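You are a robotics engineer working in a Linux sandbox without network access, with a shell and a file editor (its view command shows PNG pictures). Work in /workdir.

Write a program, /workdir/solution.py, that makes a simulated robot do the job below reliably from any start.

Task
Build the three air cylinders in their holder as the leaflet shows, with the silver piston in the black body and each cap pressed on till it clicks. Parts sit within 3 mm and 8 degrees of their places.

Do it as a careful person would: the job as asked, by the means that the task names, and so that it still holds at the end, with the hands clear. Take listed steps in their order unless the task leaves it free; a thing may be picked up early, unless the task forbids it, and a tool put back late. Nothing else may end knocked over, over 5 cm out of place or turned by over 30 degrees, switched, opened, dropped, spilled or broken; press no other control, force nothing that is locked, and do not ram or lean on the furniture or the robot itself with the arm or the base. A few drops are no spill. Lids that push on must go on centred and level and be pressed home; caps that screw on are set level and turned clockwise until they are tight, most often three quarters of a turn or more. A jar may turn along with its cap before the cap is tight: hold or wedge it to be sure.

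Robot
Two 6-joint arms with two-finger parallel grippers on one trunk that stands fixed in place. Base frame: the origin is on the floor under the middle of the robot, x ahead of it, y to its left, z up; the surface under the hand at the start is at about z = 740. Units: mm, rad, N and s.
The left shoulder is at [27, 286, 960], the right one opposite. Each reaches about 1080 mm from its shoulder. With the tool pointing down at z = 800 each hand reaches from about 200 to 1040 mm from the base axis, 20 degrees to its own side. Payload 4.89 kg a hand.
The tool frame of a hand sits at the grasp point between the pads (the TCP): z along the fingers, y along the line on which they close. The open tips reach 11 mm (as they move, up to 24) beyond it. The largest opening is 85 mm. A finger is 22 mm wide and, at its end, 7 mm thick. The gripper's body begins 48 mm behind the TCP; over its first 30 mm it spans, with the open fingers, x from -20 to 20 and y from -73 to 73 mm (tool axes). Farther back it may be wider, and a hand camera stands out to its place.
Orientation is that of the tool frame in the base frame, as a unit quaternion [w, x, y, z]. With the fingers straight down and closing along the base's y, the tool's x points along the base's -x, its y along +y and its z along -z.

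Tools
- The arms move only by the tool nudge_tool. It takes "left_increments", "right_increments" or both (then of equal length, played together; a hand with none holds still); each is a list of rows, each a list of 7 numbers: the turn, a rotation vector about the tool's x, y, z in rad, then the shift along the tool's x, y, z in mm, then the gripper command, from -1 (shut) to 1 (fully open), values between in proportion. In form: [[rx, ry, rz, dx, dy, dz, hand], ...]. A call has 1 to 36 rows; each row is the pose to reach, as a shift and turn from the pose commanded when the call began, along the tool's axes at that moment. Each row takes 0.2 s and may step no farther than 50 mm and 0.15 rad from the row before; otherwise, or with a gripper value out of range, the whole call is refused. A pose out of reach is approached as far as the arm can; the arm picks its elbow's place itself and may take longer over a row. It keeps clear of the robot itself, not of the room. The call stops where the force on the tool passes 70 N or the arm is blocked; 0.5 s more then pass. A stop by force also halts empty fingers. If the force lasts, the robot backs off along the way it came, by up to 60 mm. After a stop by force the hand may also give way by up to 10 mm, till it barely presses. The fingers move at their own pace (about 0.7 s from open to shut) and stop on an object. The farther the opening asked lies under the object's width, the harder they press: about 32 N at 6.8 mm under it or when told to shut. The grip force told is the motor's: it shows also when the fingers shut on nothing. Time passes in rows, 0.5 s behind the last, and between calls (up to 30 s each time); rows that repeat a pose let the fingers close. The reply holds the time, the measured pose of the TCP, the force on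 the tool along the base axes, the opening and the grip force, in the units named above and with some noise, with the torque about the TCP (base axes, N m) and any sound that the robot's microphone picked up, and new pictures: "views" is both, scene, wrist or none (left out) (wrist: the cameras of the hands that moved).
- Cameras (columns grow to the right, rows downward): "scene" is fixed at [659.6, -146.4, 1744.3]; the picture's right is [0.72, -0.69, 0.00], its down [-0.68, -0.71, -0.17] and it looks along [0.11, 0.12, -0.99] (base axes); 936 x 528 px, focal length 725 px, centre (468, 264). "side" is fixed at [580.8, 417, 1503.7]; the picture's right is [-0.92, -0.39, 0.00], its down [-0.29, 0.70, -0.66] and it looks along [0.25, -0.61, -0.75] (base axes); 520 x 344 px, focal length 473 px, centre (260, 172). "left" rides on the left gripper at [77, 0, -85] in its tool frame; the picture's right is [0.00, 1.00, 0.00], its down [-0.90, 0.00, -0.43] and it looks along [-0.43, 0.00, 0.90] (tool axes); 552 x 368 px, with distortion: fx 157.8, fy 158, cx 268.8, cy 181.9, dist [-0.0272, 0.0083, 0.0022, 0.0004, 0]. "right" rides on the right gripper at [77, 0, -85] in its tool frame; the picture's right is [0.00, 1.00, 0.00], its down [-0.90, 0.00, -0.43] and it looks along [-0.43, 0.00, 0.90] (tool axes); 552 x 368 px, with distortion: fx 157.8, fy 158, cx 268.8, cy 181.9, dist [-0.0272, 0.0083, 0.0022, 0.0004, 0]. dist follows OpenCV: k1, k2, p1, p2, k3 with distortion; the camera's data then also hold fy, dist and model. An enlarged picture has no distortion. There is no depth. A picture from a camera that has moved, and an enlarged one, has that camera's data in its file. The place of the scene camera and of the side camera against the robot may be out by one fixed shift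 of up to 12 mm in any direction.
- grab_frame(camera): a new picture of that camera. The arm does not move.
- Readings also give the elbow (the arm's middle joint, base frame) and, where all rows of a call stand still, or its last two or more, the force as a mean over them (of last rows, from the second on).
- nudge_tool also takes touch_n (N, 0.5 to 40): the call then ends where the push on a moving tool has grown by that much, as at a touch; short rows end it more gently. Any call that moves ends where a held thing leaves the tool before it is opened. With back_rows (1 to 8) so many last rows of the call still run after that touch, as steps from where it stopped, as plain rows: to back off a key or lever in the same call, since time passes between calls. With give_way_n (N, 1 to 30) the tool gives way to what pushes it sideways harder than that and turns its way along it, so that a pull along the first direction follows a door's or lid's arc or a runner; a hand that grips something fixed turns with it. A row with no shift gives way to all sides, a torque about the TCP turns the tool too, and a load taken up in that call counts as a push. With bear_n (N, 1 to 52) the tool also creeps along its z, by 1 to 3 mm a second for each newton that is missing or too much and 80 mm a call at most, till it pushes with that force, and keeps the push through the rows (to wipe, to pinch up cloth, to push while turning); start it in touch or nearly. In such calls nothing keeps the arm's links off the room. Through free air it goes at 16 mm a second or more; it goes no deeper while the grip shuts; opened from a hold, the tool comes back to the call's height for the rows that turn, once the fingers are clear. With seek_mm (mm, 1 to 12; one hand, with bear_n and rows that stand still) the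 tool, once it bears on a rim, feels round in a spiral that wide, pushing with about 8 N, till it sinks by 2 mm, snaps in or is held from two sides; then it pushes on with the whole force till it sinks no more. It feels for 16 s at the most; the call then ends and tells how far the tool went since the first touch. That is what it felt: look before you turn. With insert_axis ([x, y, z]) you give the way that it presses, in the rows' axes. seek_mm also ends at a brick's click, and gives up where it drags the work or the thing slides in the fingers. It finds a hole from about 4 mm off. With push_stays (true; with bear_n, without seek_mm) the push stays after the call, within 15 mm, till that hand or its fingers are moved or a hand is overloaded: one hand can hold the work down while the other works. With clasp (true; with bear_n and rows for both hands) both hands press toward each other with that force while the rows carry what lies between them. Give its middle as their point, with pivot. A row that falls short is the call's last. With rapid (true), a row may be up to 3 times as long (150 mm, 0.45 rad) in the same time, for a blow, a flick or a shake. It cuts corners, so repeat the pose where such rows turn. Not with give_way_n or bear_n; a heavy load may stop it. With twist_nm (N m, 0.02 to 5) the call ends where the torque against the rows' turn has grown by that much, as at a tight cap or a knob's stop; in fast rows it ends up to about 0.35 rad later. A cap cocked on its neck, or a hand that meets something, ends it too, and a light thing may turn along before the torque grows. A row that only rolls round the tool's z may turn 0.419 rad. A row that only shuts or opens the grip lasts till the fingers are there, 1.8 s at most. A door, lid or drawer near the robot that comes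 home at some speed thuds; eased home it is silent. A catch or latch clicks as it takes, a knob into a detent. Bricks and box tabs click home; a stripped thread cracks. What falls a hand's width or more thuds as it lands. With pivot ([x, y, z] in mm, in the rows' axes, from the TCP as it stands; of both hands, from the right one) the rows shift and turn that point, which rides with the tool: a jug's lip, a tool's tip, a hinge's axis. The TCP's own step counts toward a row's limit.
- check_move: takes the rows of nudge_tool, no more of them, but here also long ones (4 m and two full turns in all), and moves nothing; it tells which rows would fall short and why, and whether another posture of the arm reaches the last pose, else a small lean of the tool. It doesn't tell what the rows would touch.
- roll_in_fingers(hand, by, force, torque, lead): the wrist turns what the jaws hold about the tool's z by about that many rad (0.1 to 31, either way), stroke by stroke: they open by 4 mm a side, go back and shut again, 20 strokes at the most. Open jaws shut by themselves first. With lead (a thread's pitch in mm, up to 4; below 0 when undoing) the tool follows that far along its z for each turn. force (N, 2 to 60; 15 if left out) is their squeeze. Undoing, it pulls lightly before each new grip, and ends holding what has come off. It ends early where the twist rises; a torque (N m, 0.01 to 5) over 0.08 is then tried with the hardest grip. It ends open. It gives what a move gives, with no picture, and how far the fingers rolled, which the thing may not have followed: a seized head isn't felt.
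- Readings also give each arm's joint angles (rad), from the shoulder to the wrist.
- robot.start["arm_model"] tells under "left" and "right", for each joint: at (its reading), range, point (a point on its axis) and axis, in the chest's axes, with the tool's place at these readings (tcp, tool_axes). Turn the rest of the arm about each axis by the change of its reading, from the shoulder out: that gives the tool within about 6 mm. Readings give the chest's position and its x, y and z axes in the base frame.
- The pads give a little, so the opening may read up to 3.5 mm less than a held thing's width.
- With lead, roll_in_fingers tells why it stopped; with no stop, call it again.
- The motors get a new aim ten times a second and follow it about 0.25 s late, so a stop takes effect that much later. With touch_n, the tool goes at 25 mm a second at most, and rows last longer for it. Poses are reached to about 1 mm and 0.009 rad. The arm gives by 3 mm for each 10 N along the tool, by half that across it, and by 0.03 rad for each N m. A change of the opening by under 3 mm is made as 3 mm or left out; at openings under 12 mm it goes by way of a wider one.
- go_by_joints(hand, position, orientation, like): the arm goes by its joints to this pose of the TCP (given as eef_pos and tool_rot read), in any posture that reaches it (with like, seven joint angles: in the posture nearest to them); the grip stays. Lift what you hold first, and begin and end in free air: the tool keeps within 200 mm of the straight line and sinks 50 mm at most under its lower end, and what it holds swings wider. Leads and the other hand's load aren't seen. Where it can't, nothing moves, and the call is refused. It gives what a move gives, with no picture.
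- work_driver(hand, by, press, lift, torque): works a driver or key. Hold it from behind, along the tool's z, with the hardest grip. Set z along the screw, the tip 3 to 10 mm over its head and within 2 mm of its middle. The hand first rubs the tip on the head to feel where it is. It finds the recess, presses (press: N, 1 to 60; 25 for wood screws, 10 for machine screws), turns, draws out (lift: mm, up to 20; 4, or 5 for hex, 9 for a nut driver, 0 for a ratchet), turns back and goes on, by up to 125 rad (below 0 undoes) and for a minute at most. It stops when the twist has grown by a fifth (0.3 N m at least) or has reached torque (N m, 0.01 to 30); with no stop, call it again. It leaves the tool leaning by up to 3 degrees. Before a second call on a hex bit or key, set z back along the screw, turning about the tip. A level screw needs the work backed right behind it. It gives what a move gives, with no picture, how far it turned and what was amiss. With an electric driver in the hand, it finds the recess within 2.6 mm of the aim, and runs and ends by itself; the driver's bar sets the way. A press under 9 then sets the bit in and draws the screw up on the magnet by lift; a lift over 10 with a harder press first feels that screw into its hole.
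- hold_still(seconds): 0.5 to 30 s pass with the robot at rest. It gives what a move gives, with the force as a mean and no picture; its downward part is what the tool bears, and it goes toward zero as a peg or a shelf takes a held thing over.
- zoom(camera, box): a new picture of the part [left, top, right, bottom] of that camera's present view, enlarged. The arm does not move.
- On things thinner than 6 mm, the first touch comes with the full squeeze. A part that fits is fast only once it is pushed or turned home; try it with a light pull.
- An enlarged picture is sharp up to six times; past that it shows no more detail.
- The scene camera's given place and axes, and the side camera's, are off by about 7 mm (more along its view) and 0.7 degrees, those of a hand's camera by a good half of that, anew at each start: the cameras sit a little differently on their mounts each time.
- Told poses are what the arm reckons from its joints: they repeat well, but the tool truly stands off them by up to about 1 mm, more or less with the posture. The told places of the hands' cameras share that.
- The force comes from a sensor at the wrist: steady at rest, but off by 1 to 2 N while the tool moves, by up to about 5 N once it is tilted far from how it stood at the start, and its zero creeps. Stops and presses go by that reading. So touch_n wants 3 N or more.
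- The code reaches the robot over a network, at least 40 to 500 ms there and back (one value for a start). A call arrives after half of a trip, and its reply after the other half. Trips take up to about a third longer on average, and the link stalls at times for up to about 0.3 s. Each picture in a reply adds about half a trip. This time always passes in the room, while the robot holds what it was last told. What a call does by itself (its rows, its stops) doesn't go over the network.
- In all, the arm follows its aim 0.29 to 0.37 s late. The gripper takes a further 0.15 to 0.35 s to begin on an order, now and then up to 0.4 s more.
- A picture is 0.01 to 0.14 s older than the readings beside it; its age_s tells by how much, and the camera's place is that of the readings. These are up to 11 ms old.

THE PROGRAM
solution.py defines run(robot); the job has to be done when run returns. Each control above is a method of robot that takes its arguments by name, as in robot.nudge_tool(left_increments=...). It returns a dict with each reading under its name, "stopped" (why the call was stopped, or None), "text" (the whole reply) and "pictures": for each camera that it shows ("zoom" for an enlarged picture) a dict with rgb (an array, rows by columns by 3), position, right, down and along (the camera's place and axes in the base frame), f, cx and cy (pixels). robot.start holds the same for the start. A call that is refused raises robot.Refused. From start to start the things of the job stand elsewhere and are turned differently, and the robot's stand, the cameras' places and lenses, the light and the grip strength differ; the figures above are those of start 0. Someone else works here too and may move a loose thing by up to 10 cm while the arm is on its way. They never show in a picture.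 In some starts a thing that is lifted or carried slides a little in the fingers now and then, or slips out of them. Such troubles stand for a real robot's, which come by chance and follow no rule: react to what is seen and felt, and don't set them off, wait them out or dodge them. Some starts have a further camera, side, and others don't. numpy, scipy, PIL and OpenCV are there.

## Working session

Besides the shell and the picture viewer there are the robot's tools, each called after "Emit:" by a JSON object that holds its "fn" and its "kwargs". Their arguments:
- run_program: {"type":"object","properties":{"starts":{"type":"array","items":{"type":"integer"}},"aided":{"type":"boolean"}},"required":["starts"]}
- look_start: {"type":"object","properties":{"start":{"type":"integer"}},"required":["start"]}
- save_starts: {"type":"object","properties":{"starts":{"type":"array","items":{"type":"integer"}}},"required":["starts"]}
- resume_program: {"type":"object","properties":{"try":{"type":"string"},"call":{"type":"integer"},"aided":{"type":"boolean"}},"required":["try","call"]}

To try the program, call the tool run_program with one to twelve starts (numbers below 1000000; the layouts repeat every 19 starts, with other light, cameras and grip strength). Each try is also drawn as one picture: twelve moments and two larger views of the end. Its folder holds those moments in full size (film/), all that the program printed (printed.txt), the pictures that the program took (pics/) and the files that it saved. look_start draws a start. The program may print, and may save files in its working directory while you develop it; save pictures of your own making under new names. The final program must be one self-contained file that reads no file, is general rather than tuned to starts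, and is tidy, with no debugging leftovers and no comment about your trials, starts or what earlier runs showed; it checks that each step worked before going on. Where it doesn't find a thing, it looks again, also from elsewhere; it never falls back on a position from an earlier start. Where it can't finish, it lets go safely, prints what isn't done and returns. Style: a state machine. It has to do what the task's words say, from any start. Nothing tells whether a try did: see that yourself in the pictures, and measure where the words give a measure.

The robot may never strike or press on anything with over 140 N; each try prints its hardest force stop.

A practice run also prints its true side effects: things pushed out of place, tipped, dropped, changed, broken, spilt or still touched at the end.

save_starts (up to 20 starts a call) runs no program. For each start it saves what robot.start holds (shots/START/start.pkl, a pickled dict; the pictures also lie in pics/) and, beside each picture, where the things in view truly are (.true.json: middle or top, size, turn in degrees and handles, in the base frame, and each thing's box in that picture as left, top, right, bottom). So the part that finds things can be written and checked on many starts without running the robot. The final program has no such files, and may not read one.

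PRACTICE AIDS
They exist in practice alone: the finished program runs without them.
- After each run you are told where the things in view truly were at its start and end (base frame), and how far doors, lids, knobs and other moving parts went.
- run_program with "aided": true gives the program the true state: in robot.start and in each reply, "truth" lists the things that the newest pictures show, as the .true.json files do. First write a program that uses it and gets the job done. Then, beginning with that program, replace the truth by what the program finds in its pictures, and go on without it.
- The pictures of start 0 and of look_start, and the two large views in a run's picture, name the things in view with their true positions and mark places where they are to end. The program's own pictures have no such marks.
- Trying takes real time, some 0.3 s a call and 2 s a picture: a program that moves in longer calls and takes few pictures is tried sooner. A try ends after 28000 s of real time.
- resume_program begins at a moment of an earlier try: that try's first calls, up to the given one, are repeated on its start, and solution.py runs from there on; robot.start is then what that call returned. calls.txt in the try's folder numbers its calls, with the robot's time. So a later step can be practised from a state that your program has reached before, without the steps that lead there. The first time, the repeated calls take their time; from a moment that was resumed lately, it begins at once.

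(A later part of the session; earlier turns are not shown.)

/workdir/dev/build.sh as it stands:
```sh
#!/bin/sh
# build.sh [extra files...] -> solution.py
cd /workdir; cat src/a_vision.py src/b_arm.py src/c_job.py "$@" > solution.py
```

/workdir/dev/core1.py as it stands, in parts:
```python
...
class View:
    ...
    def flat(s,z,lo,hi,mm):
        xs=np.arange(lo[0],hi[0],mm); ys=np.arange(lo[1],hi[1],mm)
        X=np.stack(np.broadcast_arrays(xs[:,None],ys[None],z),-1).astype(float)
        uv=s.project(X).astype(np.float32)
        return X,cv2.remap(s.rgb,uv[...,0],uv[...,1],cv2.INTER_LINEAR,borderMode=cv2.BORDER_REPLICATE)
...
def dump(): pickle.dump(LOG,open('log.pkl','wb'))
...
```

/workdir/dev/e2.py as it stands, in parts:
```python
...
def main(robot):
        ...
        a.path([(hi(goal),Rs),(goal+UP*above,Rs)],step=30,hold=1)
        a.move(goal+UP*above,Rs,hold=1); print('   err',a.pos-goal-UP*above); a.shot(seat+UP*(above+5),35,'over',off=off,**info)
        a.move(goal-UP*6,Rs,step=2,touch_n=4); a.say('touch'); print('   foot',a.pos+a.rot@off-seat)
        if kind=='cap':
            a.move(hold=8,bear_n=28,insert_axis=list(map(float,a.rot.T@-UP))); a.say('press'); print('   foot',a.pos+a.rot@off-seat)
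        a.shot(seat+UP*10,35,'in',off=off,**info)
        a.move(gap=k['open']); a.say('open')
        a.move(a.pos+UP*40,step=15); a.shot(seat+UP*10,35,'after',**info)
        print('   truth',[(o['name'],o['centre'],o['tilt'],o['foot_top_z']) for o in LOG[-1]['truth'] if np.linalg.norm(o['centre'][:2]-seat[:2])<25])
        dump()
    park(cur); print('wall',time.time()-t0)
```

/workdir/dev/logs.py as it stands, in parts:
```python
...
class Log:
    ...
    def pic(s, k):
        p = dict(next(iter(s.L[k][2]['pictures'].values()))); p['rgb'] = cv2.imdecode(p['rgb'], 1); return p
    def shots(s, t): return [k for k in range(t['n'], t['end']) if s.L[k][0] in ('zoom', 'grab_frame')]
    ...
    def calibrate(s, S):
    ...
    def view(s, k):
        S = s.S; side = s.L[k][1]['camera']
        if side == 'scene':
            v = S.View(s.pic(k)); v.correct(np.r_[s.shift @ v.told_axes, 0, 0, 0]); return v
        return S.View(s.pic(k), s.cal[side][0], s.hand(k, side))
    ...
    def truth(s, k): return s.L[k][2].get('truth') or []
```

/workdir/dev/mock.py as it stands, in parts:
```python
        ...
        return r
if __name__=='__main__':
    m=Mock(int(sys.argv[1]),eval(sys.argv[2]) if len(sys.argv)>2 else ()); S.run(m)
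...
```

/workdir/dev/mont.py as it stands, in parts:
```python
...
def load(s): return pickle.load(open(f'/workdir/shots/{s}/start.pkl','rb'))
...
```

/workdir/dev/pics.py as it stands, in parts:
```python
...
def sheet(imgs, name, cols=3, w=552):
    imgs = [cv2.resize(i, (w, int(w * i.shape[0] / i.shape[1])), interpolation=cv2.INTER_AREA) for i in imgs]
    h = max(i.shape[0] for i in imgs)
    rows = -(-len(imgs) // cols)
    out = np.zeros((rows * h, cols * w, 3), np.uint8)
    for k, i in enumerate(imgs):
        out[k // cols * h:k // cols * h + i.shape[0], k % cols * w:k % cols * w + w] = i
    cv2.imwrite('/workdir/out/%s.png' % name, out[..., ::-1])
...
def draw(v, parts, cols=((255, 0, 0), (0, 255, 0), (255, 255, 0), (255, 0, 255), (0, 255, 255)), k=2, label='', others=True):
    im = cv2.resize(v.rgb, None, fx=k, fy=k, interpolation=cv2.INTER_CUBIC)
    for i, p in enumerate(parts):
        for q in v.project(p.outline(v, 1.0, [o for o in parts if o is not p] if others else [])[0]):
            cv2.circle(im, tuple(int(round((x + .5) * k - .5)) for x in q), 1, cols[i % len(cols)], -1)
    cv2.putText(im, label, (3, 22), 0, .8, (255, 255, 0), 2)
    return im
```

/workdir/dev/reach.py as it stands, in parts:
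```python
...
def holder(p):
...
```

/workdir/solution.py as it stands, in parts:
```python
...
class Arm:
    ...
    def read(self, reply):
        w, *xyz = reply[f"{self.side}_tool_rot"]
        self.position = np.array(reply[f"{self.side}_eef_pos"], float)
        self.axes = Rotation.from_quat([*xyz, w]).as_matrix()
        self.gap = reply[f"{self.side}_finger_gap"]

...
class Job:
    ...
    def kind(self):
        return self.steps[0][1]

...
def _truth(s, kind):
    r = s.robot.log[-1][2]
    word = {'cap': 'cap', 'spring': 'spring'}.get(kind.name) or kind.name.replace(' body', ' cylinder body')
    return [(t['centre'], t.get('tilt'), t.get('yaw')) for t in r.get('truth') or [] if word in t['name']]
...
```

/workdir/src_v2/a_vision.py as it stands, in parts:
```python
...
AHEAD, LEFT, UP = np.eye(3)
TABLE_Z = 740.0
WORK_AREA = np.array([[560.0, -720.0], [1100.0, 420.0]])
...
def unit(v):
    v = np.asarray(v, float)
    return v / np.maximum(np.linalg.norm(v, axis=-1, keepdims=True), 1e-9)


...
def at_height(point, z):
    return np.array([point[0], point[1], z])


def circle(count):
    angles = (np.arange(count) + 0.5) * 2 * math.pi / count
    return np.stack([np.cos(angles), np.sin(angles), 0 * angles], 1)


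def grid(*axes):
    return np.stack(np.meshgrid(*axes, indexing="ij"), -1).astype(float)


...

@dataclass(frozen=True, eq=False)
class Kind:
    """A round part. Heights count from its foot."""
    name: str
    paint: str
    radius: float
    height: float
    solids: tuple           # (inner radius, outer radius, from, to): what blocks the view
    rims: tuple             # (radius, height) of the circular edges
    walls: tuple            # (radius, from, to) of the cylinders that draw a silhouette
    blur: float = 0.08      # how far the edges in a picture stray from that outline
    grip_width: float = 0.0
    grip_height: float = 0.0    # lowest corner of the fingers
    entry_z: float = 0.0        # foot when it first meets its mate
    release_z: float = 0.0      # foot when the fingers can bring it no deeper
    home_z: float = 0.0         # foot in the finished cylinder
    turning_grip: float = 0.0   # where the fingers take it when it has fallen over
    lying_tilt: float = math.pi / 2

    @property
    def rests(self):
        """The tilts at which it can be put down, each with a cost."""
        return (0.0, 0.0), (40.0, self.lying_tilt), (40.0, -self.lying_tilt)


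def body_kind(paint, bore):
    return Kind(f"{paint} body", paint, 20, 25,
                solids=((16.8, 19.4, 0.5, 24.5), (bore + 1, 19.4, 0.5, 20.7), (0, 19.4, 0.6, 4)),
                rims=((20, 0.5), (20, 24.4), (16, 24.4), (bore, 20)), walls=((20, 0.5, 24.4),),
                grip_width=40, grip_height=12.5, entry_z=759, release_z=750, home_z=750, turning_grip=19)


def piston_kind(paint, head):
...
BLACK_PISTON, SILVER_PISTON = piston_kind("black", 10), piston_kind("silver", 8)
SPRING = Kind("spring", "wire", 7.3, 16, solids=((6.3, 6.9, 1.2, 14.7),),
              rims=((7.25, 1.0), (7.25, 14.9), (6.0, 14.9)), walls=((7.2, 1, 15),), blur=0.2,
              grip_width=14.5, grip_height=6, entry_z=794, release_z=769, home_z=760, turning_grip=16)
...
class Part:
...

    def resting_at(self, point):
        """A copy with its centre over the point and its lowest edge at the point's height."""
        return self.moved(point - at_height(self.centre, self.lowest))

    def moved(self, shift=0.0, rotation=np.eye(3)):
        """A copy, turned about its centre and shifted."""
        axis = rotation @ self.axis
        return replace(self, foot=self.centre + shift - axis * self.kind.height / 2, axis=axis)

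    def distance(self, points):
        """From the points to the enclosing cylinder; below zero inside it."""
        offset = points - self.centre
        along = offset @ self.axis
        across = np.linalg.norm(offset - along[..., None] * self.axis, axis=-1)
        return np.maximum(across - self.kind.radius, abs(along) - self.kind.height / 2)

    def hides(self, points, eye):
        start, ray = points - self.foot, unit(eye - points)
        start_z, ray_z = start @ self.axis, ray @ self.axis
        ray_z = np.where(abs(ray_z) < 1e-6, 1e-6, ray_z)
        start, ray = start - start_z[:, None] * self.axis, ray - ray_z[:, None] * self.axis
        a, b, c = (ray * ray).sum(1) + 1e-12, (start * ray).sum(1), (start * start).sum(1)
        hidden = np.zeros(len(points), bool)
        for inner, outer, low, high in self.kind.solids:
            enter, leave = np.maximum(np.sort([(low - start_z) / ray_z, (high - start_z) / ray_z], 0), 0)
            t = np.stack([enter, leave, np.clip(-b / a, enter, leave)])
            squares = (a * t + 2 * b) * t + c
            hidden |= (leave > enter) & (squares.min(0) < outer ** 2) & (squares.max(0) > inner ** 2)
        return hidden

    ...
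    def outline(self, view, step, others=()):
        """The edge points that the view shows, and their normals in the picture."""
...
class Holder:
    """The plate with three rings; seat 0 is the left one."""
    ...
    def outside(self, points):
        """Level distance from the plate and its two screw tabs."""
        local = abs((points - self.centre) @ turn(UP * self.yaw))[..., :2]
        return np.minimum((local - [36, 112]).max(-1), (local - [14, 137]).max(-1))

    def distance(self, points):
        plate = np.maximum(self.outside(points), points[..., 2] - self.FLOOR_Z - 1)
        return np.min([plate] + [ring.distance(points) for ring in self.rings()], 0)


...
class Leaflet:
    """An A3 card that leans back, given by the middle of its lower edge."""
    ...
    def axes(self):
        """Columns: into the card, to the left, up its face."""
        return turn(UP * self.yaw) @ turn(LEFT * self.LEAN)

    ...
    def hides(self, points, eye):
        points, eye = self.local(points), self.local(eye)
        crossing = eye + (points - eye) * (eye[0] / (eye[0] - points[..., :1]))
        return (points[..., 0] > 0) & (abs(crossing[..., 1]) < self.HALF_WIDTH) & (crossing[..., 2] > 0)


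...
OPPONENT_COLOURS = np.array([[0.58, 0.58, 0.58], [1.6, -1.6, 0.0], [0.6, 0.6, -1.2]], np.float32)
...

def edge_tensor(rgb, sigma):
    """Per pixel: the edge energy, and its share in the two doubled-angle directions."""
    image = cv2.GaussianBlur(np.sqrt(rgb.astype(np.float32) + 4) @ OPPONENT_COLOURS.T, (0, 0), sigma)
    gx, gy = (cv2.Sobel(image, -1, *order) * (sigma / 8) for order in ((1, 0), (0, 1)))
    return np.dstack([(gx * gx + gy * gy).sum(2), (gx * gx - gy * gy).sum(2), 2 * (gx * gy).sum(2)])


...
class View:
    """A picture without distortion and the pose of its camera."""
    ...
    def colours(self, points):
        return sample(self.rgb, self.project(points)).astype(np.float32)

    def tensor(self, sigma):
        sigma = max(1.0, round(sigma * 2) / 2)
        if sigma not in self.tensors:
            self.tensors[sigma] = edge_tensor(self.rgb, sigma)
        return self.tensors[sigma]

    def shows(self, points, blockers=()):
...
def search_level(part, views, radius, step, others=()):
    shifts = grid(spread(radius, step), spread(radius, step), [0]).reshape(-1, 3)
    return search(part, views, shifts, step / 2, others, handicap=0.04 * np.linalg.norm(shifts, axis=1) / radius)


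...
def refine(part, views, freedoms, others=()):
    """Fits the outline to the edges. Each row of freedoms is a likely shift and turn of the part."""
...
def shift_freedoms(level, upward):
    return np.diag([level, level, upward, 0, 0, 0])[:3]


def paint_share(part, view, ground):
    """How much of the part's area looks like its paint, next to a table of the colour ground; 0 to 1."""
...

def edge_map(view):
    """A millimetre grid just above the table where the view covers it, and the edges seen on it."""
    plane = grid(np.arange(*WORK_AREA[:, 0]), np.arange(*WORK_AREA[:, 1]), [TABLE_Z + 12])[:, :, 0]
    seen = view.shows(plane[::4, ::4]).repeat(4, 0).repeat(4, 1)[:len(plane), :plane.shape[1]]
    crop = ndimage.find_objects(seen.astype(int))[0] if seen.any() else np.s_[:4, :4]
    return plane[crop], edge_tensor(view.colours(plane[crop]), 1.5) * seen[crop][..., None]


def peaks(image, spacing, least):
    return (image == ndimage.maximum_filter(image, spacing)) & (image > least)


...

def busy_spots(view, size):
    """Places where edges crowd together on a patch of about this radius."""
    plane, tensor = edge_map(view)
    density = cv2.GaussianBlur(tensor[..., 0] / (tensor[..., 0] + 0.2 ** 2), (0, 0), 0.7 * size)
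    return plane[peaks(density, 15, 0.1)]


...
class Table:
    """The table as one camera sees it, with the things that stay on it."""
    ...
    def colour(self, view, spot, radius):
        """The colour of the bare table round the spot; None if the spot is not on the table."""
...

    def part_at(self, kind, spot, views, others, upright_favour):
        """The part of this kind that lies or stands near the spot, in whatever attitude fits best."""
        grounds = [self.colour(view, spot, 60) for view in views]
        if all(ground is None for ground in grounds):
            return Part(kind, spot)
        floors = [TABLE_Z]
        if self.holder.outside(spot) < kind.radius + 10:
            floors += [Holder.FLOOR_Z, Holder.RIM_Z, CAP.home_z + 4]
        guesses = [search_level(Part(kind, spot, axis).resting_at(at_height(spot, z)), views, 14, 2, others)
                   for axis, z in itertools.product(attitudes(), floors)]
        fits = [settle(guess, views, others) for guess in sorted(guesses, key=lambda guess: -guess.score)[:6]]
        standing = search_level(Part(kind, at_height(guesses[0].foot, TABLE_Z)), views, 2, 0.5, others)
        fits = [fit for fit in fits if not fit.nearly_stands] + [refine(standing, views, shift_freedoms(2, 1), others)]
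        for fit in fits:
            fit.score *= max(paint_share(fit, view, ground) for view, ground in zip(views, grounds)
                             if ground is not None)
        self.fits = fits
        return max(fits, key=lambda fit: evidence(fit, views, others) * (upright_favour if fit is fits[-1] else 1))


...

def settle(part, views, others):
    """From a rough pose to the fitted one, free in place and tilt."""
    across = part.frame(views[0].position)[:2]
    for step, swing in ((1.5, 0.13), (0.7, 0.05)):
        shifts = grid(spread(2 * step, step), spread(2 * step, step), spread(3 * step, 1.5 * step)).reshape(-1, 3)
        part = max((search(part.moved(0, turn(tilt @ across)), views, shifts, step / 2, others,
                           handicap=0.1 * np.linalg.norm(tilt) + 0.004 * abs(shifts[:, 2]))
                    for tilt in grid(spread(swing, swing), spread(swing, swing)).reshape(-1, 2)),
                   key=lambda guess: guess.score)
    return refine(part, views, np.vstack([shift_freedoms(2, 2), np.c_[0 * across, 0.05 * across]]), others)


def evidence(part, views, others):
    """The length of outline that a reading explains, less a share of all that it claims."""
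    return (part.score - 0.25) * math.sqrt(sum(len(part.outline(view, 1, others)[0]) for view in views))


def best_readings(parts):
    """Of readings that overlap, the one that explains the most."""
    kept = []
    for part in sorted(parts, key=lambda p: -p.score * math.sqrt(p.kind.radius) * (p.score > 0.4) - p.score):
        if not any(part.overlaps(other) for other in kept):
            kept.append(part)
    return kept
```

View /workdir/out/fall.png

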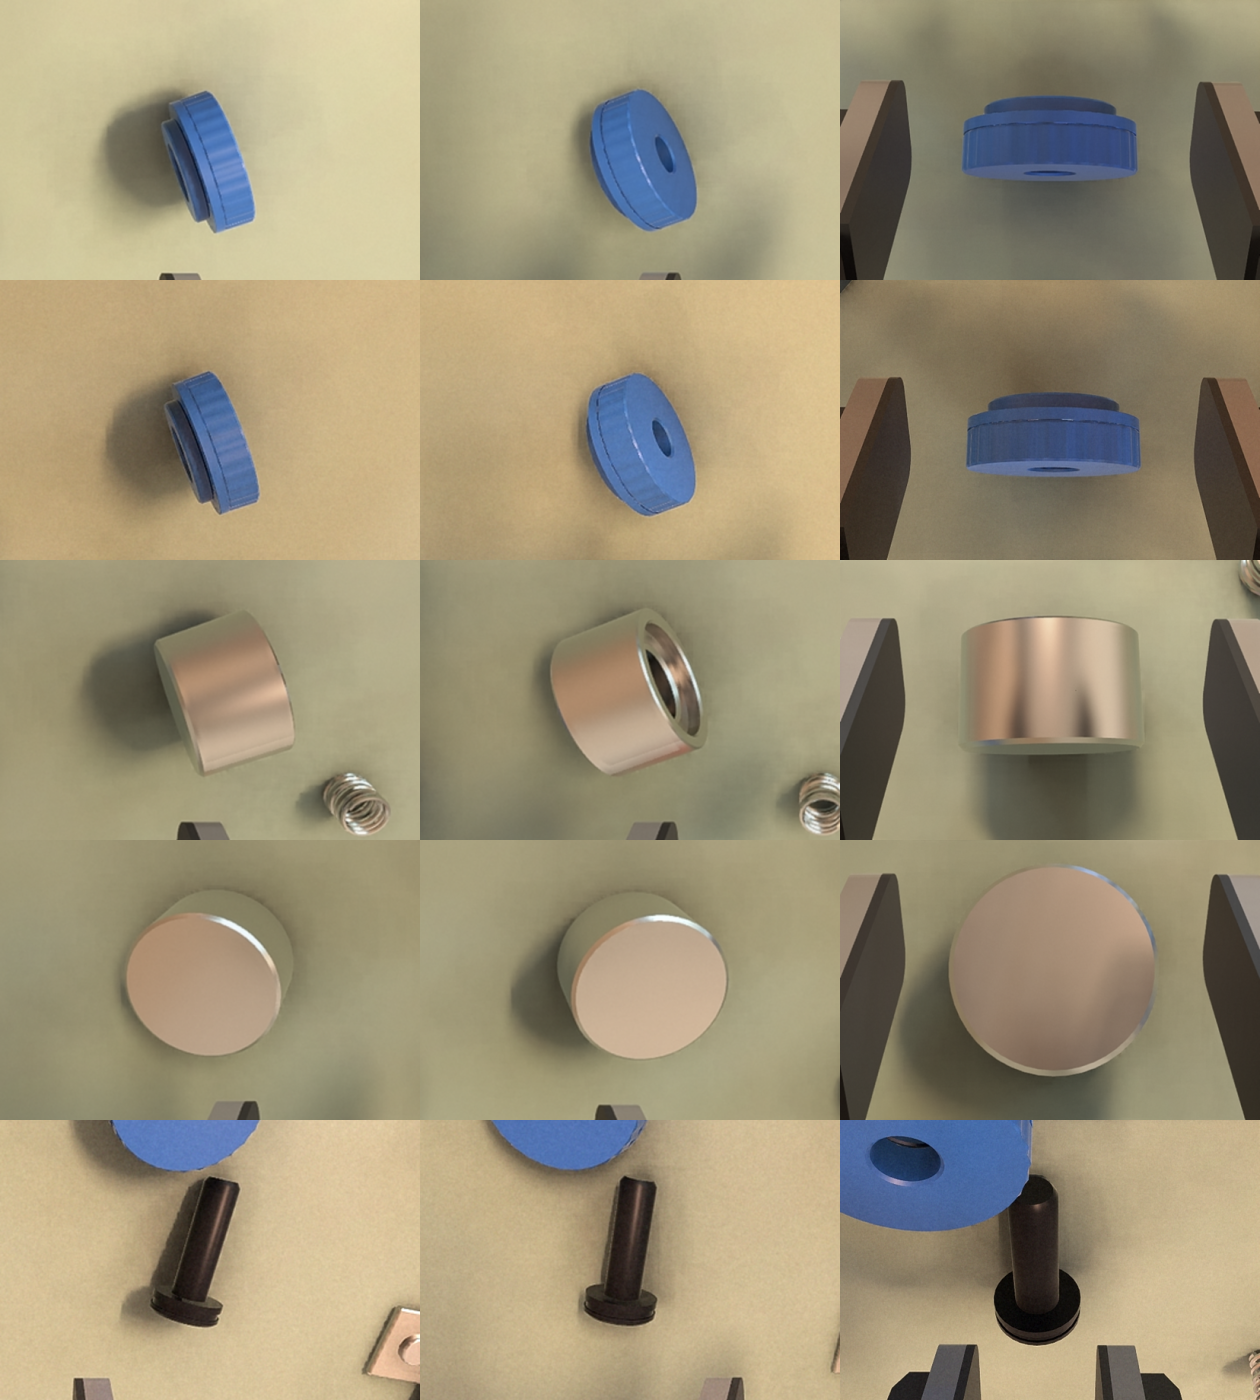

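```bash
cd /workdir; python - <<'E'
p='src/a_vision.py'; s=open(p).read()
def sub(a,b,new,incl=False):
    global s
    i=s.index(a); j=s.index(b,i)
    s=s[:i]+new+s[j:]
def rep(a,b):
    global s
    assert s.count(a)==1,(a,s.count(a)); s=s.replace(a,b)
sub('''
    @property
    def rests(self):''','''

def body_kind''','')
rep('''RING = Kind(''','''COILS = replace(SPRING, rims=tuple((7.0, z) for z in np.linspace(0.9, 15.1, 9)), walls=(),
                solids=((5.5, 6.7, 0.6, 15.4),))
STACK = Kind("stack", "", 25, 46, solids=((0, 25, 0, 46),), rims=((25, 0),), walls=())
STRAY = Kind("stray thing", "", 15, 20, solids=((0, 15, 0, 20),), rims=((15, 0),), walls=())
RING = Kind(''')
sub('''    @property
    def nearly_stands''','''    def resting_at''','''    @property
    def spine(self):
        return self.foot + np.linspace(0.1, 0.9, 5)[:, None] * self.kind.height * self.axis

    def overlaps(self, other):
        """Whether the two would pass through each other by more than a little."""
        return all(b.distance(a.spine).min() < min(solid[1] for solid in a.kind.solids) - 2.5
                   for a, b in ((self, other), (other, self)))

    def flipped(self):
        return replace(self, foot=self.foot + self.axis * self.kind.height, axis=-self.axis)

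''')
sub('''        """From the points to the enclosing cylinder''','''    def hides(self, points, eye):
        start, ray''','''        """From the points to the part with its holes filled; below zero inside it."""
        offset = points - self.foot
        along = offset @ self.axis
        across = np.linalg.norm(offset - along[..., None] * self.axis, axis=-1)
        return np.min([np.maximum(across - outer, np.maximum(low - along, along - high)) - 0.5
                       for _, outer, low, high in self.kind.solids], 0)

''')
sub('def edge_map(view)','def peaks(','''def edge_map(view, earlier=None):
    """A millimetre grid just above the table where the view covers it, and the edges seen on it.

    With an earlier view from the same place, only the edges that have appeared since then.
    """
    plane = grid(np.arange(*WORK_AREA[:, 0]), np.arange(*WORK_AREA[:, 1]), [TABLE_Z + 12])[:, :, 0]
    seen = view.shows(plane[::4, ::4]).repeat(4, 0).repeat(4, 1)[:len(plane), :plane.shape[1]]
    crop = ndimage.find_objects(seen.astype(int))[0] if seen.any() else np.s_[:4, :4]
    image = opponent(view.colours(plane[crop]))
    tensor = edge_tensor(image, 1.5)
    if earlier is not None:
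        change = edge_tensor(image - opponent(earlier.colours(plane[crop])), 1.5)
        tensor = np.where(change[..., :1] < tensor[..., :1], change, tensor)
    return plane[crop], tensor * seen[crop][..., None]


''')
sub('def edge_tensor','    gx, gy','''def opponent(rgb):
    return np.sqrt(rgb.astype(np.float32) + 4) @ OPPONENT_COLOURS.T


def edge_tensor(image, sigma):
    """Per pixel: the edge energy, and its share in the two doubled-angle directions."""
    image = cv2.GaussianBlur(image, (0, 0), sigma)
''')
rep('edge_tensor(self.rgb, sigma)','edge_tensor(opponent(self.rgb), sigma)')
sub('def busy_spots','@dataclass\nclass Table','''def busy_spots(view, size, known, earlier=None):
    """Places where edges that the known parts do not explain crowd together on a patch of this radius."""
    plane, tensor = edge_map(view, earlier)
    busy = tensor[..., 0] / (tensor[..., 0] + 0.3 ** 2)
    strong = busy > 0.15
    explained = np.zeros(strong.sum(), bool)
    for part, shift in itertools.product(known, circle(4) * 4):
        explained |= part.moved(shift).hides(plane[strong], view.position)
    strong[strong] = ~explained
    density = cv2.GaussianBlur(busy * strong, (0, 0), 0.7 * size)
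    found = peaks(density, round(1.5 * size), 0.6 / size)
    return plane[found][np.argsort(-density[found])], np.sort(density[found])[::-1] * size


''')
sub('    def part_at(self','def settle(','''    def part_at(self, kind, spot, views, others):
        """The part of this kind that lies or stands near the spot, in whatever attitude fits best."""
        grounds = [(view, self.colour(view, spot, 60)) for view in views]
        grounds = [(view, ground) for view, ground in grounds if ground is not None]
        if not grounds:
            return Part(kind, spot)
        floors = [TABLE_Z]
        if self.holder.outside(spot) < kind.radius + 10:
            floors += [Holder.FLOOR_Z, Holder.RIM_Z]

        def painted(fit):
            return replace(fit, score=fit.score * max(paint_share(fit, *pair) for pair in grounds))

        def merit(fit):
            return evidence(fit, views, others) * (1.15 if fit.stands else 1)

        model = COILS if kind is SPRING else kind
        guesses = [search_level(Part(model, spot, axis).resting_at(at_height(spot, z)), views, 14, 2, others)
                   for axis, z in itertools.product(attitudes(model), floors)]
        guesses.sort(key=lambda guess: -evidence(guess, views, others, 0.1))
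        fits = [painted(settle(guess, views, others)) for guess in guesses[:6]]
        if model is kind:
            fits.append(painted(settle(max(fits, key=merit).flipped(), views, others)))
        self.fits = fits
        best = replace(max(fits, key=merit), kind=kind)
        if best.tilt < 0.2 and best.lowest < TABLE_Z + 3:
            best = search_level(Part(kind, at_height(best.centre, TABLE_Z)), views, 2, 0.5, others)
            return painted(refine(best, views, shift_freedoms(2, 1), others))
        return best


def attitudes(kind):
    """Directions of a part's axis; closest together where it lies flat."""
    rings = [(0, 1), (0.35, 7), (0.75, 12), (1.2, 16), (kind.lying_tilt, 32), (2.1, 14), (2.65, 8), (math.pi, 1)]
    for tilt, count in rings[:5] if kind is COILS else rings:
        yield from circle(count) * math.sin(tilt) + UP * math.cos(tilt)


''')
rep('''    return refine(part, views, np.vstack([shift''','''    if part.kind is COILS:
        return part
    return refine(part, views, np.vstack([shift''')
sub('def evidence','def best_readings','''def evidence(part, views, others, chance=0.25):
    """Grows with the length of outline that a reading explains better than chance would."""
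    return (part.score - chance) * math.sqrt(sum(len(part.outline(view, 1, others)[0]) for view in views))


''')
open(p,'w').write(s)
E
sh dev/build.sh; cat > dev/t3.py <<'E'
"""every LOCATE in the logs that had a true part of that kind in the middle of its views"""
from logs import *
import solution as S, pickle, time
K={k.name:k for k in S.KINDS}
def word(k): return {'cap':'cap','spring':'spring'}.get(k) or k.replace(' body',' cylinder body')
def cases(runs):
    out=[]
    for run in runs:
        g=Log(run).calibrate(S); seen=[]
        for t in g.T:
            if t['state']!='locate' or len(g.shots(t))<2: continue
            ks=g.shots(t)[:2]; vs=[g.view(k) for k in ks]
            rays=[v.axes@S.unit([(276-v.middle[0])/v.focal,(184-v.middle[1])/v.focal,1]) for v in vs]
            spot=np.mean([v.position+r*(752-v.position[2])/r[2] for v,r in zip(vs,rays)],0)
            tr=[x for k in ks for x in g.truth(k)]
            near=[x for x in tr if word(t['kind']) in x['name'] and np.linalg.norm(np.array(x['centre'])[:2]-spot[:2])<18 and not (abs(x['centre'][0]-840)<3 and x['tilt']<3)]
            seated=[S.Part(K[n],S.at_height(x['centre'],x['foot_top_z'][0])) for x in {str(x):x for x in tr}.values() for n in K if word(n) in x['name'] and abs(x['centre'][0]-840)<3 and x['tilt']<3 and g.holder.outside(np.array(x['centre']))<0]
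            key=near and (t['kind'],tuple(np.round(np.array(near[0]['centre'])/6)))
            if not near or seen.count(key)>=2: continue
            seen.append(key)
            for v in vs: v.tensors={}
            out.append(dict(run=run,n=t['n'],kind=t['kind'],spot=spot,truth=near[0],pics=[(cv2.imencode('.png',v.rgb)[1],{a:b for a,b in g.pic(k).items() if a!='rgb'},g.cal[g.L[k][1]['camera']][0],v.hand) for k,v in zip(ks,vs)],cal=g.cal[g.L[ks[0]][1]['camera']],leaflet=g.leaflet,seated=[(p.kind.name,p.foot) for p in seated]))
    return out
if __name__=='__main__':
    runs=sys.argv[2:]; c=cases(runs); pickle.dump(c,open('/workdir/out/%s.pkl'%sys.argv[1],'wb')); print(len(c),sum(x['truth']['tilt']>3 for x in c))
E
cd dev; time python t3.py c7 007_start3{0,1,2,3,4,5}
```

```text
126 32Traceback (most recent call last):
  File "<stdin>", line 14, in <module>
  File "<stdin>", line 8, in rep
AssertionError: ('RING = Kind(', 2)

real	0m35.541s
user	0m37.131s
sys	0m1.587s
```

```bash
cd /workdir; cat > dev/ed.py <<'E'
class Ed:
    def __init__(s, p): s.p = '/workdir/src/' + p; s.s = open(s.p).read()
    def sub(s, a, b, new):
        i = s.s.index(a); j = s.s.index(b, i + 1); s.s = s.s[:i] + new + s.s[j:]
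    def rep(s, a, b):
        assert s.s.count(a) == 1, (a, s.s.count(a)); s.s = s.s.replace(a, b)
    def save(s): open(s.p, 'w').write(s.s)
E
cd dev; python - <<'E'
from ed import Ed
e=Ed('a_vision.py'); sub,rep=e.sub,e.rep
sub('''
    @property
    def rests(self):''','''

def body_kind''','')
rep('''\nRING = Kind(''','''
COILS = replace(SPRING, rims=tuple((7.0, z) for z in np.linspace(0.9, 15.1, 9)), walls=(),
                solids=((5.5, 6.7, 0.6, 15.4),))
STACK = Kind("stack", "", 23, 45, solids=((0, 23, 0, 36), (0, 8, 0, 45)), rims=((23, 0),), walls=())
STRAY = Kind("stray thing", "", 15, 20, solids=((0, 15, 0, 20),), rims=((15, 0),), walls=())
RING = Kind(''')
sub('''    @property
    def nearly_stands''','''    def resting_at''','''    @property
    def spine(self):
        return self.foot + np.linspace(0.1, 0.9, 5)[:, None] * self.kind.height * self.axis

    def overlaps(self, other):
        """Whether the two would pass through each other by more than a little."""
        return all(b.distance(a.spine).min() < min(solid[1] for solid in a.kind.solids) - 2.5
                   for a, b in ((self, other), (other, self)))

    def flipped(self):
        return replace(self, foot=self.foot + self.axis * self.kind.height, axis=-self.axis)

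''')
sub('''        """From the points to the enclosing cylinder''','''    def hides(self, points, eye):
        start, ray''','''        """From the points to the part with its holes filled; below zero inside it."""
        offset = points - self.foot
        along = offset @ self.axis
        across = np.linalg.norm(offset - along[..., None] * self.axis, axis=-1)
        return np.min([np.maximum(across - outer, np.maximum(low - along, along - high)) - 0.5
                       for _, outer, low, high in self.kind.solids], 0)

''')
sub('def edge_map(view)','def peaks(','''def edge_map(view, earlier=None):
    """A millimetre grid just above the table where the view covers it, and the edges seen on it.

    With an earlier view from the same place, only the edges that have appeared since then.
    """
    plane = grid(np.arange(*WORK_AREA[:, 0]), np.arange(*WORK_AREA[:, 1]), [TABLE_Z + 12])[:, :, 0]
    seen = view.shows(plane[::4, ::4]).repeat(4, 0).repeat(4, 1)[:len(plane), :plane.shape[1]]
    crop = ndimage.find_objects(seen.astype(int))[0] if seen.any() else np.s_[:4, :4]
    image = opponent(view.colours(plane[crop]))
    tensor = edge_tensor(image, 1.5)
    if earlier is not None:
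        change = edge_tensor(image - opponent(earlier.colours(plane[crop])), 1.5)
        tensor = np.where(change[..., :1] < tensor[..., :1], change, tensor)
    return plane[crop], tensor * seen[crop][..., None]


''')
sub('def edge_tensor','    gx, gy','''def opponent(rgb):
    return np.sqrt(rgb.astype(np.float32) + 4) @ OPPONENT_COLOURS.T


def edge_tensor(image, sigma):
    """Per pixel: the edge energy, and its share in the two doubled-angle directions."""
    image = cv2.GaussianBlur(image, (0, 0), sigma)
''')
rep('edge_tensor(self.rgb, sigma)','edge_tensor(opponent(self.rgb), sigma)')
sub('def busy_spots','@dataclass\nclass Table','''def busy_spots(view, size, known, earlier=None):
    """Places where edges that the known parts do not explain crowd together on a patch of this radius."""
    plane, tensor = edge_map(view, earlier)
    busy = tensor[..., 0] / (tensor[..., 0] + 0.3 ** 2)
    strong = busy > 0.15
    explained = np.zeros(strong.sum(), bool)
    for part, shift in itertools.product(known, circle(4) * 4):
        explained |= part.moved(shift).hides(plane[strong], view.position)
    strong[strong] = ~explained
    density = cv2.GaussianBlur(busy * strong, (0, 0), 0.7 * size)
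    found = peaks(density, round(1.5 * size), 0.2 / size)
    return plane[found][np.argsort(-density[found])], np.sort(density[found])[::-1] * size


''')
sub('    def part_at(self','def settle(','''    def part_at(self, kind, spot, views, others):
        """The part of this kind that lies or stands near the spot, in whatever attitude fits best."""
        grounds = [(view, self.colour(view, spot, 60)) for view in views]
        grounds = [(view, ground) for view, ground in grounds if ground is not None]
        if not grounds:
            return Part(kind, spot)
        floors = [TABLE_Z]
        if self.holder.outside(spot) < kind.radius + 10:
            floors += [Holder.FLOOR_Z, Holder.RIM_Z]

        def painted(fit):
            return replace(fit, score=fit.score * max(paint_share(fit, *pair) for pair in grounds))

        def merit(fit):
            return evidence(fit, views, others) * (1.15 if fit.stands else 1)

        model = COILS if kind is SPRING else kind
        guesses = [search_level(Part(model, spot, axis).resting_at(at_height(spot, z)), views, 14, 2, others)
                   for axis, z in itertools.product(attitudes(model), floors)]
        guesses.sort(key=lambda guess: -evidence(guess, views, others, 0.1))
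        fits = [painted(settle(guess, views, others)) for guess in guesses[:6]]
        if model is kind:
            fits.append(painted(settle(max(fits, key=merit).flipped(), views, others)))
        self.fits = fits
        best = replace(max(fits, key=merit), kind=kind)
        if best.tilt < 0.2 and best.lowest < TABLE_Z + 3:
            best = search_level(Part(kind, at_height(best.centre, TABLE_Z)), views, 2, 0.5, others)
            return painted(refine(best, views, shift_freedoms(2, 1), others))
        return best


def attitudes(kind):
    """Directions of a part's axis; closest together where it lies flat."""
    rings = [(0, 1), (0.35, 7), (0.75, 12), (1.2, 16), (kind.lying_tilt, 32), (2.1, 14), (2.65, 8), (math.pi, 1)]
    for tilt, count in rings[:5] if kind is COILS else rings:
        yield from circle(count) * math.sin(tilt) + UP * math.cos(tilt)


''')
rep('''    return refine(part, views, np.vstack([shift''','''    if part.kind is COILS:
        return part
    return refine(part, views, np.vstack([shift''')
sub('def evidence','def best_readings','''def evidence(part, views, others, chance=0.25):
    """Grows with the length of outline that a reading explains better than chance would."""
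    return (part.score - chance) * math.sqrt(sum(len(part.outline(view, 1, others)[0]) for view in views))


''')
e.save()
E
sh build.sh; cat > t4.py <<'E'
from logs import *
import solution as S, pickle, time
from multiprocessing import Pool
K={k.name:k for k in S.KINDS}
def setup(c):
    vs=[S.View(dict(p,rgb=cv2.imdecode(b,1)),corr,hand) for b,p,corr,hand in c['pics']]
    h=S.Holder(c['cal'][1].x,c['cal'][1].y,c['cal'][1].yaw); lf=S.Leaflet(c['leaflet'].x,c['leaflet'].y,c['leaflet'].yaw)
    return vs,S.Table(c['cal'][2],h,lf),[*h.rings(),*(S.Part(K[n],f) for n,f in c['seated'])]
def one(c):
    cv2.setNumThreads(1)
    vs,T,others=setup(c); t0=time.time(); rng=np.random.default_rng(c['n'])
    spot=np.array(c['truth']['centre'])+np.r_[rng.uniform(-8,8,2),0]
    p=T.part_at(K[c['kind']],spot,vs,others); tr=c['truth']; tilt=np.degrees(p.tilt); tt=tr['tilt']
    if c['kind']=='spring': tilt,tt=min(tilt,180-tilt),min(tt,180-tt)
    err=np.linalg.norm(p.centre-tr['centre']); bad=err>2.5 or abs(tilt-tt)>6
    im=np.hstack([cv2.resize(draw(v,[p],k=2,label='%s %d'%(c['run'][-2:],c['n']))[128:608,312:792],(260,260),interpolation=cv2.INTER_AREA) for v in vs])
    return bad,tt,'%s %s #%d %-13s true %3d got %3.0f err %.1f score %.2f  %.1fs | %s'%('BAD' if bad else '   ',c['run'][-2:],c['n'],c['kind'],tt,tilt,err,p.score,time.time()-t0,' '.join('%.0f:%.2f'%(np.degrees(f.tilt),f.score) for f in T.fits)),im,p.score,c['kind']
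if __name__=='__main__':
    C=[c for n in sys.argv[1].split(',') for c in pickle.load(open('/workdir/out/%s.pkl'%n,'rb'))]
    if len(sys.argv)>2: C=[c for c in C if eval(sys.argv[2])]
    with Pool(2) as P: R=P.map(one,C)
    for r in R:
        if r[0] or r[1]>3: print(r[2])
    for k in K: print(k,sorted(round(r[4],2) for r in R if r[5]==k and r[1]<=3)[:5])
    sheet([r[3] for r in R if r[0] or r[1]>3][:36],'fits',3,520)
E
time python t4.py c7
```

```text
    30 #88 black body    true 180 got 180 err 1.3 score 0.90  2.6s | 180:0.90 0:0.56 6:0.43 6:0.42 10:0.43 4:0.38 0:0.56
    30 #100 black body    true  90 got  91 err 1.1 score 0.83  2.7s | 91:0.83 91:0.81 150:0.43 175:0.35 13:0.29 45:0.27 91:0.79
    30 #229 black piston  true  99 got  99 err 1.0 score 0.78  3.4s | 99:0.78 99:0.78 67:0.46 48:0.32 68:0.45 120:0.48 74:0.40
    30 #257 black piston  true  99 got  98 err 1.0 score 0.77  3.2s | 98:0.77 98:0.77 62:0.48 51:0.38 119:0.47 66:0.48 74:0.38
BAD 30 #375 spring        true   0 got  24 err 4.6 score 0.64  2.5s | 47:0.53 7:0.59 24:0.64 20:0.37 24:0.63 33:0.50
BAD 30 #392 spring        true   0 got  32 err 3.4 score 0.66  2.7s | 20:0.61 14:0.62 39:0.57 21:0.62 32:0.66 0:0.58
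BAD 30 #422 spring        true   0 got  15 err 6.1 score 0.69  2.8s | 30:0.66 29:0.66 22:0.60 15:0.69 23:0.50 17:0.62
BAD 30 #462 spring        true   0 got  27 err 4.3 score 0.67  2.3s | 27:0.67 20:0.63 11:0.67 16:0.45 16:0.59 39:0.56
BAD 30 #499 spring        true  90 got  21 err 3.0 score 0.49  2.8s | 4:0.32 47:0.39 24:0.32 29:0.42 13:0.29 21:0.49
BAD 30 #541 spring        true  90 got  36 err 8.2 score 0.47  2.5s | 36:0.47 31:0.42 35:0.41 4:0.38 39:0.41 64:0.00
BAD 30 #569 spring        true  90 got  21 err 5.3 score 0.51  3.1s | 13:0.47 42:0.44 11:0.43 21:0.51 43:0.43 12:0.33
BAD 30 #623 spring        true  90 got  35 err 6.5 score 0.48  3.1s | 35:0.48 34:0.37 36:0.47 5:0.35 19:0.37 33:0.35
    30 #768 cap           true 180 got 179 err 1.5 score 0.90  4.0s | 179:0.90 163:0.53 154:0.57 151:0.58 1:0.88 159:0.57 1:0.87
    30 #780 cap           true  90 got  90 err 0.4 score 0.83  4.2s | 90:0.83 120:0.38 90:0.65 90:0.83 50:0.34 169:0.37 89:0.63
    31 #207 black piston  true  99 got 100 err 1.7 score 0.77  2.5s | 100:0.76 100:0.77 40:0.21 49:0.31 26:0.14 61:0.30 65:0.31
    31 #270 silver piston true  69 got  69 err 1.5 score 0.70  5.2s | 69:0.70 20:0.36 123:0.39 93:0.42 97:0.39 45:0.22 103:0.43
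    31 #396 black piston  true  99 got  99 err 1.1 score 0.73  3.0s | 99:0.73 99:0.73 33:0.51 107:0.63 51:0.56 30:0.50 77:0.36
    31 #408 black piston  true  99 got 100 err 1.7 score 0.78  3.0s | 100:0.78 100:0.78 118:0.05 44:0.29 41:0.19 60:0.26 73:0.27
BAD 31 #436 spring        true   0 got  24 err 4.2 score 0.66  2.9s | 43:0.57 11:0.60 20:0.50 34:0.63 24:0.66 12:0.62
BAD 31 #637 spring        true   0 got  16 err 12.4 score 0.54  2.8s | 16:0.54 16:0.51 67:0.17 3:0.49 71:0.16 21:0.52
BAD 31 #649 spring        true   0 got  31 err 3.8 score 0.63  2.9s | 17:0.63 26:0.62 31:0.63 20:0.60 14:0.53 11:0.51
BAD 31 #677 spring        true   0 got  26 err 3.7 score 0.72  2.9s | 18:0.69 28:0.69 26:0.72 32:0.65 31:0.63 33:0.56
    31 #783 cap           true  11 got  12 err 1.0 score 0.95  9.3s | 11:0.94 155:0.46 12:0.95 12:0.94 12:0.94 173:0.49 168:0.60
BAD 32 #494 spring        true   0 got  33 err 3.0 score 0.64  2.5s | 33:0.64 21:0.64 29:0.64 28:0.60 36:0.54 38:0.57
BAD 32 #517 spring        true   0 got  29 err 3.3 score 0.64  2.6s | 32:0.61 29:0.64 38:0.51 38:0.58 28:0.58 28:0.62
    33 #180 black piston  true  99 got  99 err 1.4 score 0.76  2.9s | 99:0.76 99:0.76 99:0.76 98:0.75 72:0.29 116:0.41 91:0.34
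BAD 33 #257 spring        true   0 got  26 err 5.1 score 0.69  2.6s | 27:0.69 31:0.68 22:0.58 26:0.69 18:0.62 39:0.61
BAD 33 #285 spring        true   0 got  30 err 3.8 score 0.69  2.7s | 30:0.69 11:0.55 19:0.60 32:0.64 28:0.67 35:0.62
    33 #445 cap           true 180 got 179 err 1.3 score 0.89  10.4s | 179:0.89 179:0.89 154:0.49 153:0.54 2:0.88 152:0.58 2:0.88
    33 #457 cap           true  90 got  90 err 1.5 score 0.83  4.4s | 90:0.83 90:0.83 90:0.62 122:0.30 124:0.29 87:0.57 90:0.63
BAD 33 #621 cap           true  90 got  91 err 3.3 score 0.58  3.7s | 91:0.58 80:0.13 80:0.14 42:0.00 31:0.09 25:0.01 89:0.52
    34 #69 red body      true  33 got  32 err 0.2 score 0.89  6.5s | 32:0.85 32:0.87 33:0.75 32:0.89 3:0.50 29:0.80 147:0.89
    34 #198 silver piston true  95 got  96 err 0.7 score 0.73  3.2s | 96:0.72 96:0.73 66:0.39 46:0.47 73:0.53 66:0.39 75:0.36
    34 #211 silver piston true  95 got  96 err 1.4 score 0.68  3.2s | 96:0.68 117:0.39 96:0.68 17:0.35 30:0.40 76:0.35 76:0.45
    34 #269 black piston  true  99 got  99 err 0.5 score 0.74  3.6s | 99:0.74 99:0.74 71:0.39 65:0.38 116:0.24 101:0.59 79:0.35
    34 #296 black piston  true  99 got  99 err 1.1 score 0.75  3.7s | 99:0.75 99:0.75 68:0.31 68:0.36 114:0.49 47:0.38 84:0.28
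    34 #319 black piston  true  99 got  99 err 1.0 score 0.76  3.8s | 99:0.75 99:0.76 64:0.34 68:0.37 113:0.47 100:0.68 77:0.34
BAD 34 #442 spring        true   0 got  23 err 4.9 score 0.63  2.8s | 33:0.60 23:0.63 30:0.61 37:0.55 39:0.54 4:0.56
BAD 34 #459 spring        true   0 got  32 err 3.8 score 0.66  2.7s | 3:0.56 47:0.49 31:0.64 9:0.56 32:0.66 8:0.58
    34 #519 cap           true 180 got 179 err 0.9 score 0.90  4.8s | 179:0.90 154:0.50 165:0.64 149:0.57 2:0.88 160:0.53 2:0.88
    34 #531 cap           true  90 got  91 err 0.3 score 0.84  5.1s | 91:0.84 89:0.64 121:0.27 122:0.31 71:0.46 169:0.34 90:0.64
    35 #142 silver body   true 180 got 180 err 1.0 score 0.86  4.0s | 180:0.86 6:0.32 0:0.48 8:0.31 14:0.25 19:0.29 0:0.48
    35 #155 silver body   true  90 got  91 err 0.6 score 0.88  3.9s | 91:0.88 91:0.87 88:0.86 90:0.88 11:0.38 152:0.43 90:0.87
    35 #160 silver body   true  90 got  91 err 0.7 score 0.90  4.2s | 91:0.90 88:0.88 153:0.39 88:0.86 174:0.36 20:0.34 88:0.87
    35 #189 silver body   true  90 got  91 err 0.8 score 0.85  4.0s | 89:0.61 91:0.85 55:0.27 3:0.22 123:0.33 18:0.19 89:0.62
    35 #439 silver piston true  95 got  95 err 1.1 score 0.76  2.4s | 95:0.76 95:0.76 69:0.42 95:0.75 28:0.42 122:0.45 93:0.43
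BAD 35 #489 spring        true   0 got  33 err 3.7 score 0.62  2.6s | 33:0.62 27:0.61 26:0.59 9:0.57 33:0.46 16:0.59
red body [0.94, 0.94, 0.95, 0.95, 0.95]
black body [0.83, 0.88, 0.88, 0.9, 0.91]
silver body [0.84, 0.86, 0.87, 0.88, 0.88]
black piston [0.93, 0.93, 0.94, 0.94, 0.94]
silver piston [0.8, 0.84, 0.9, 0.9, 0.9]
spring [0.54, 0.62, 0.63, 0.63, 0.64]
cap [0.93, 0.94, 0.95, 0.95, 0.95]
real	4m17.599s
user	7m46.278s
sys	0m0.964s
```

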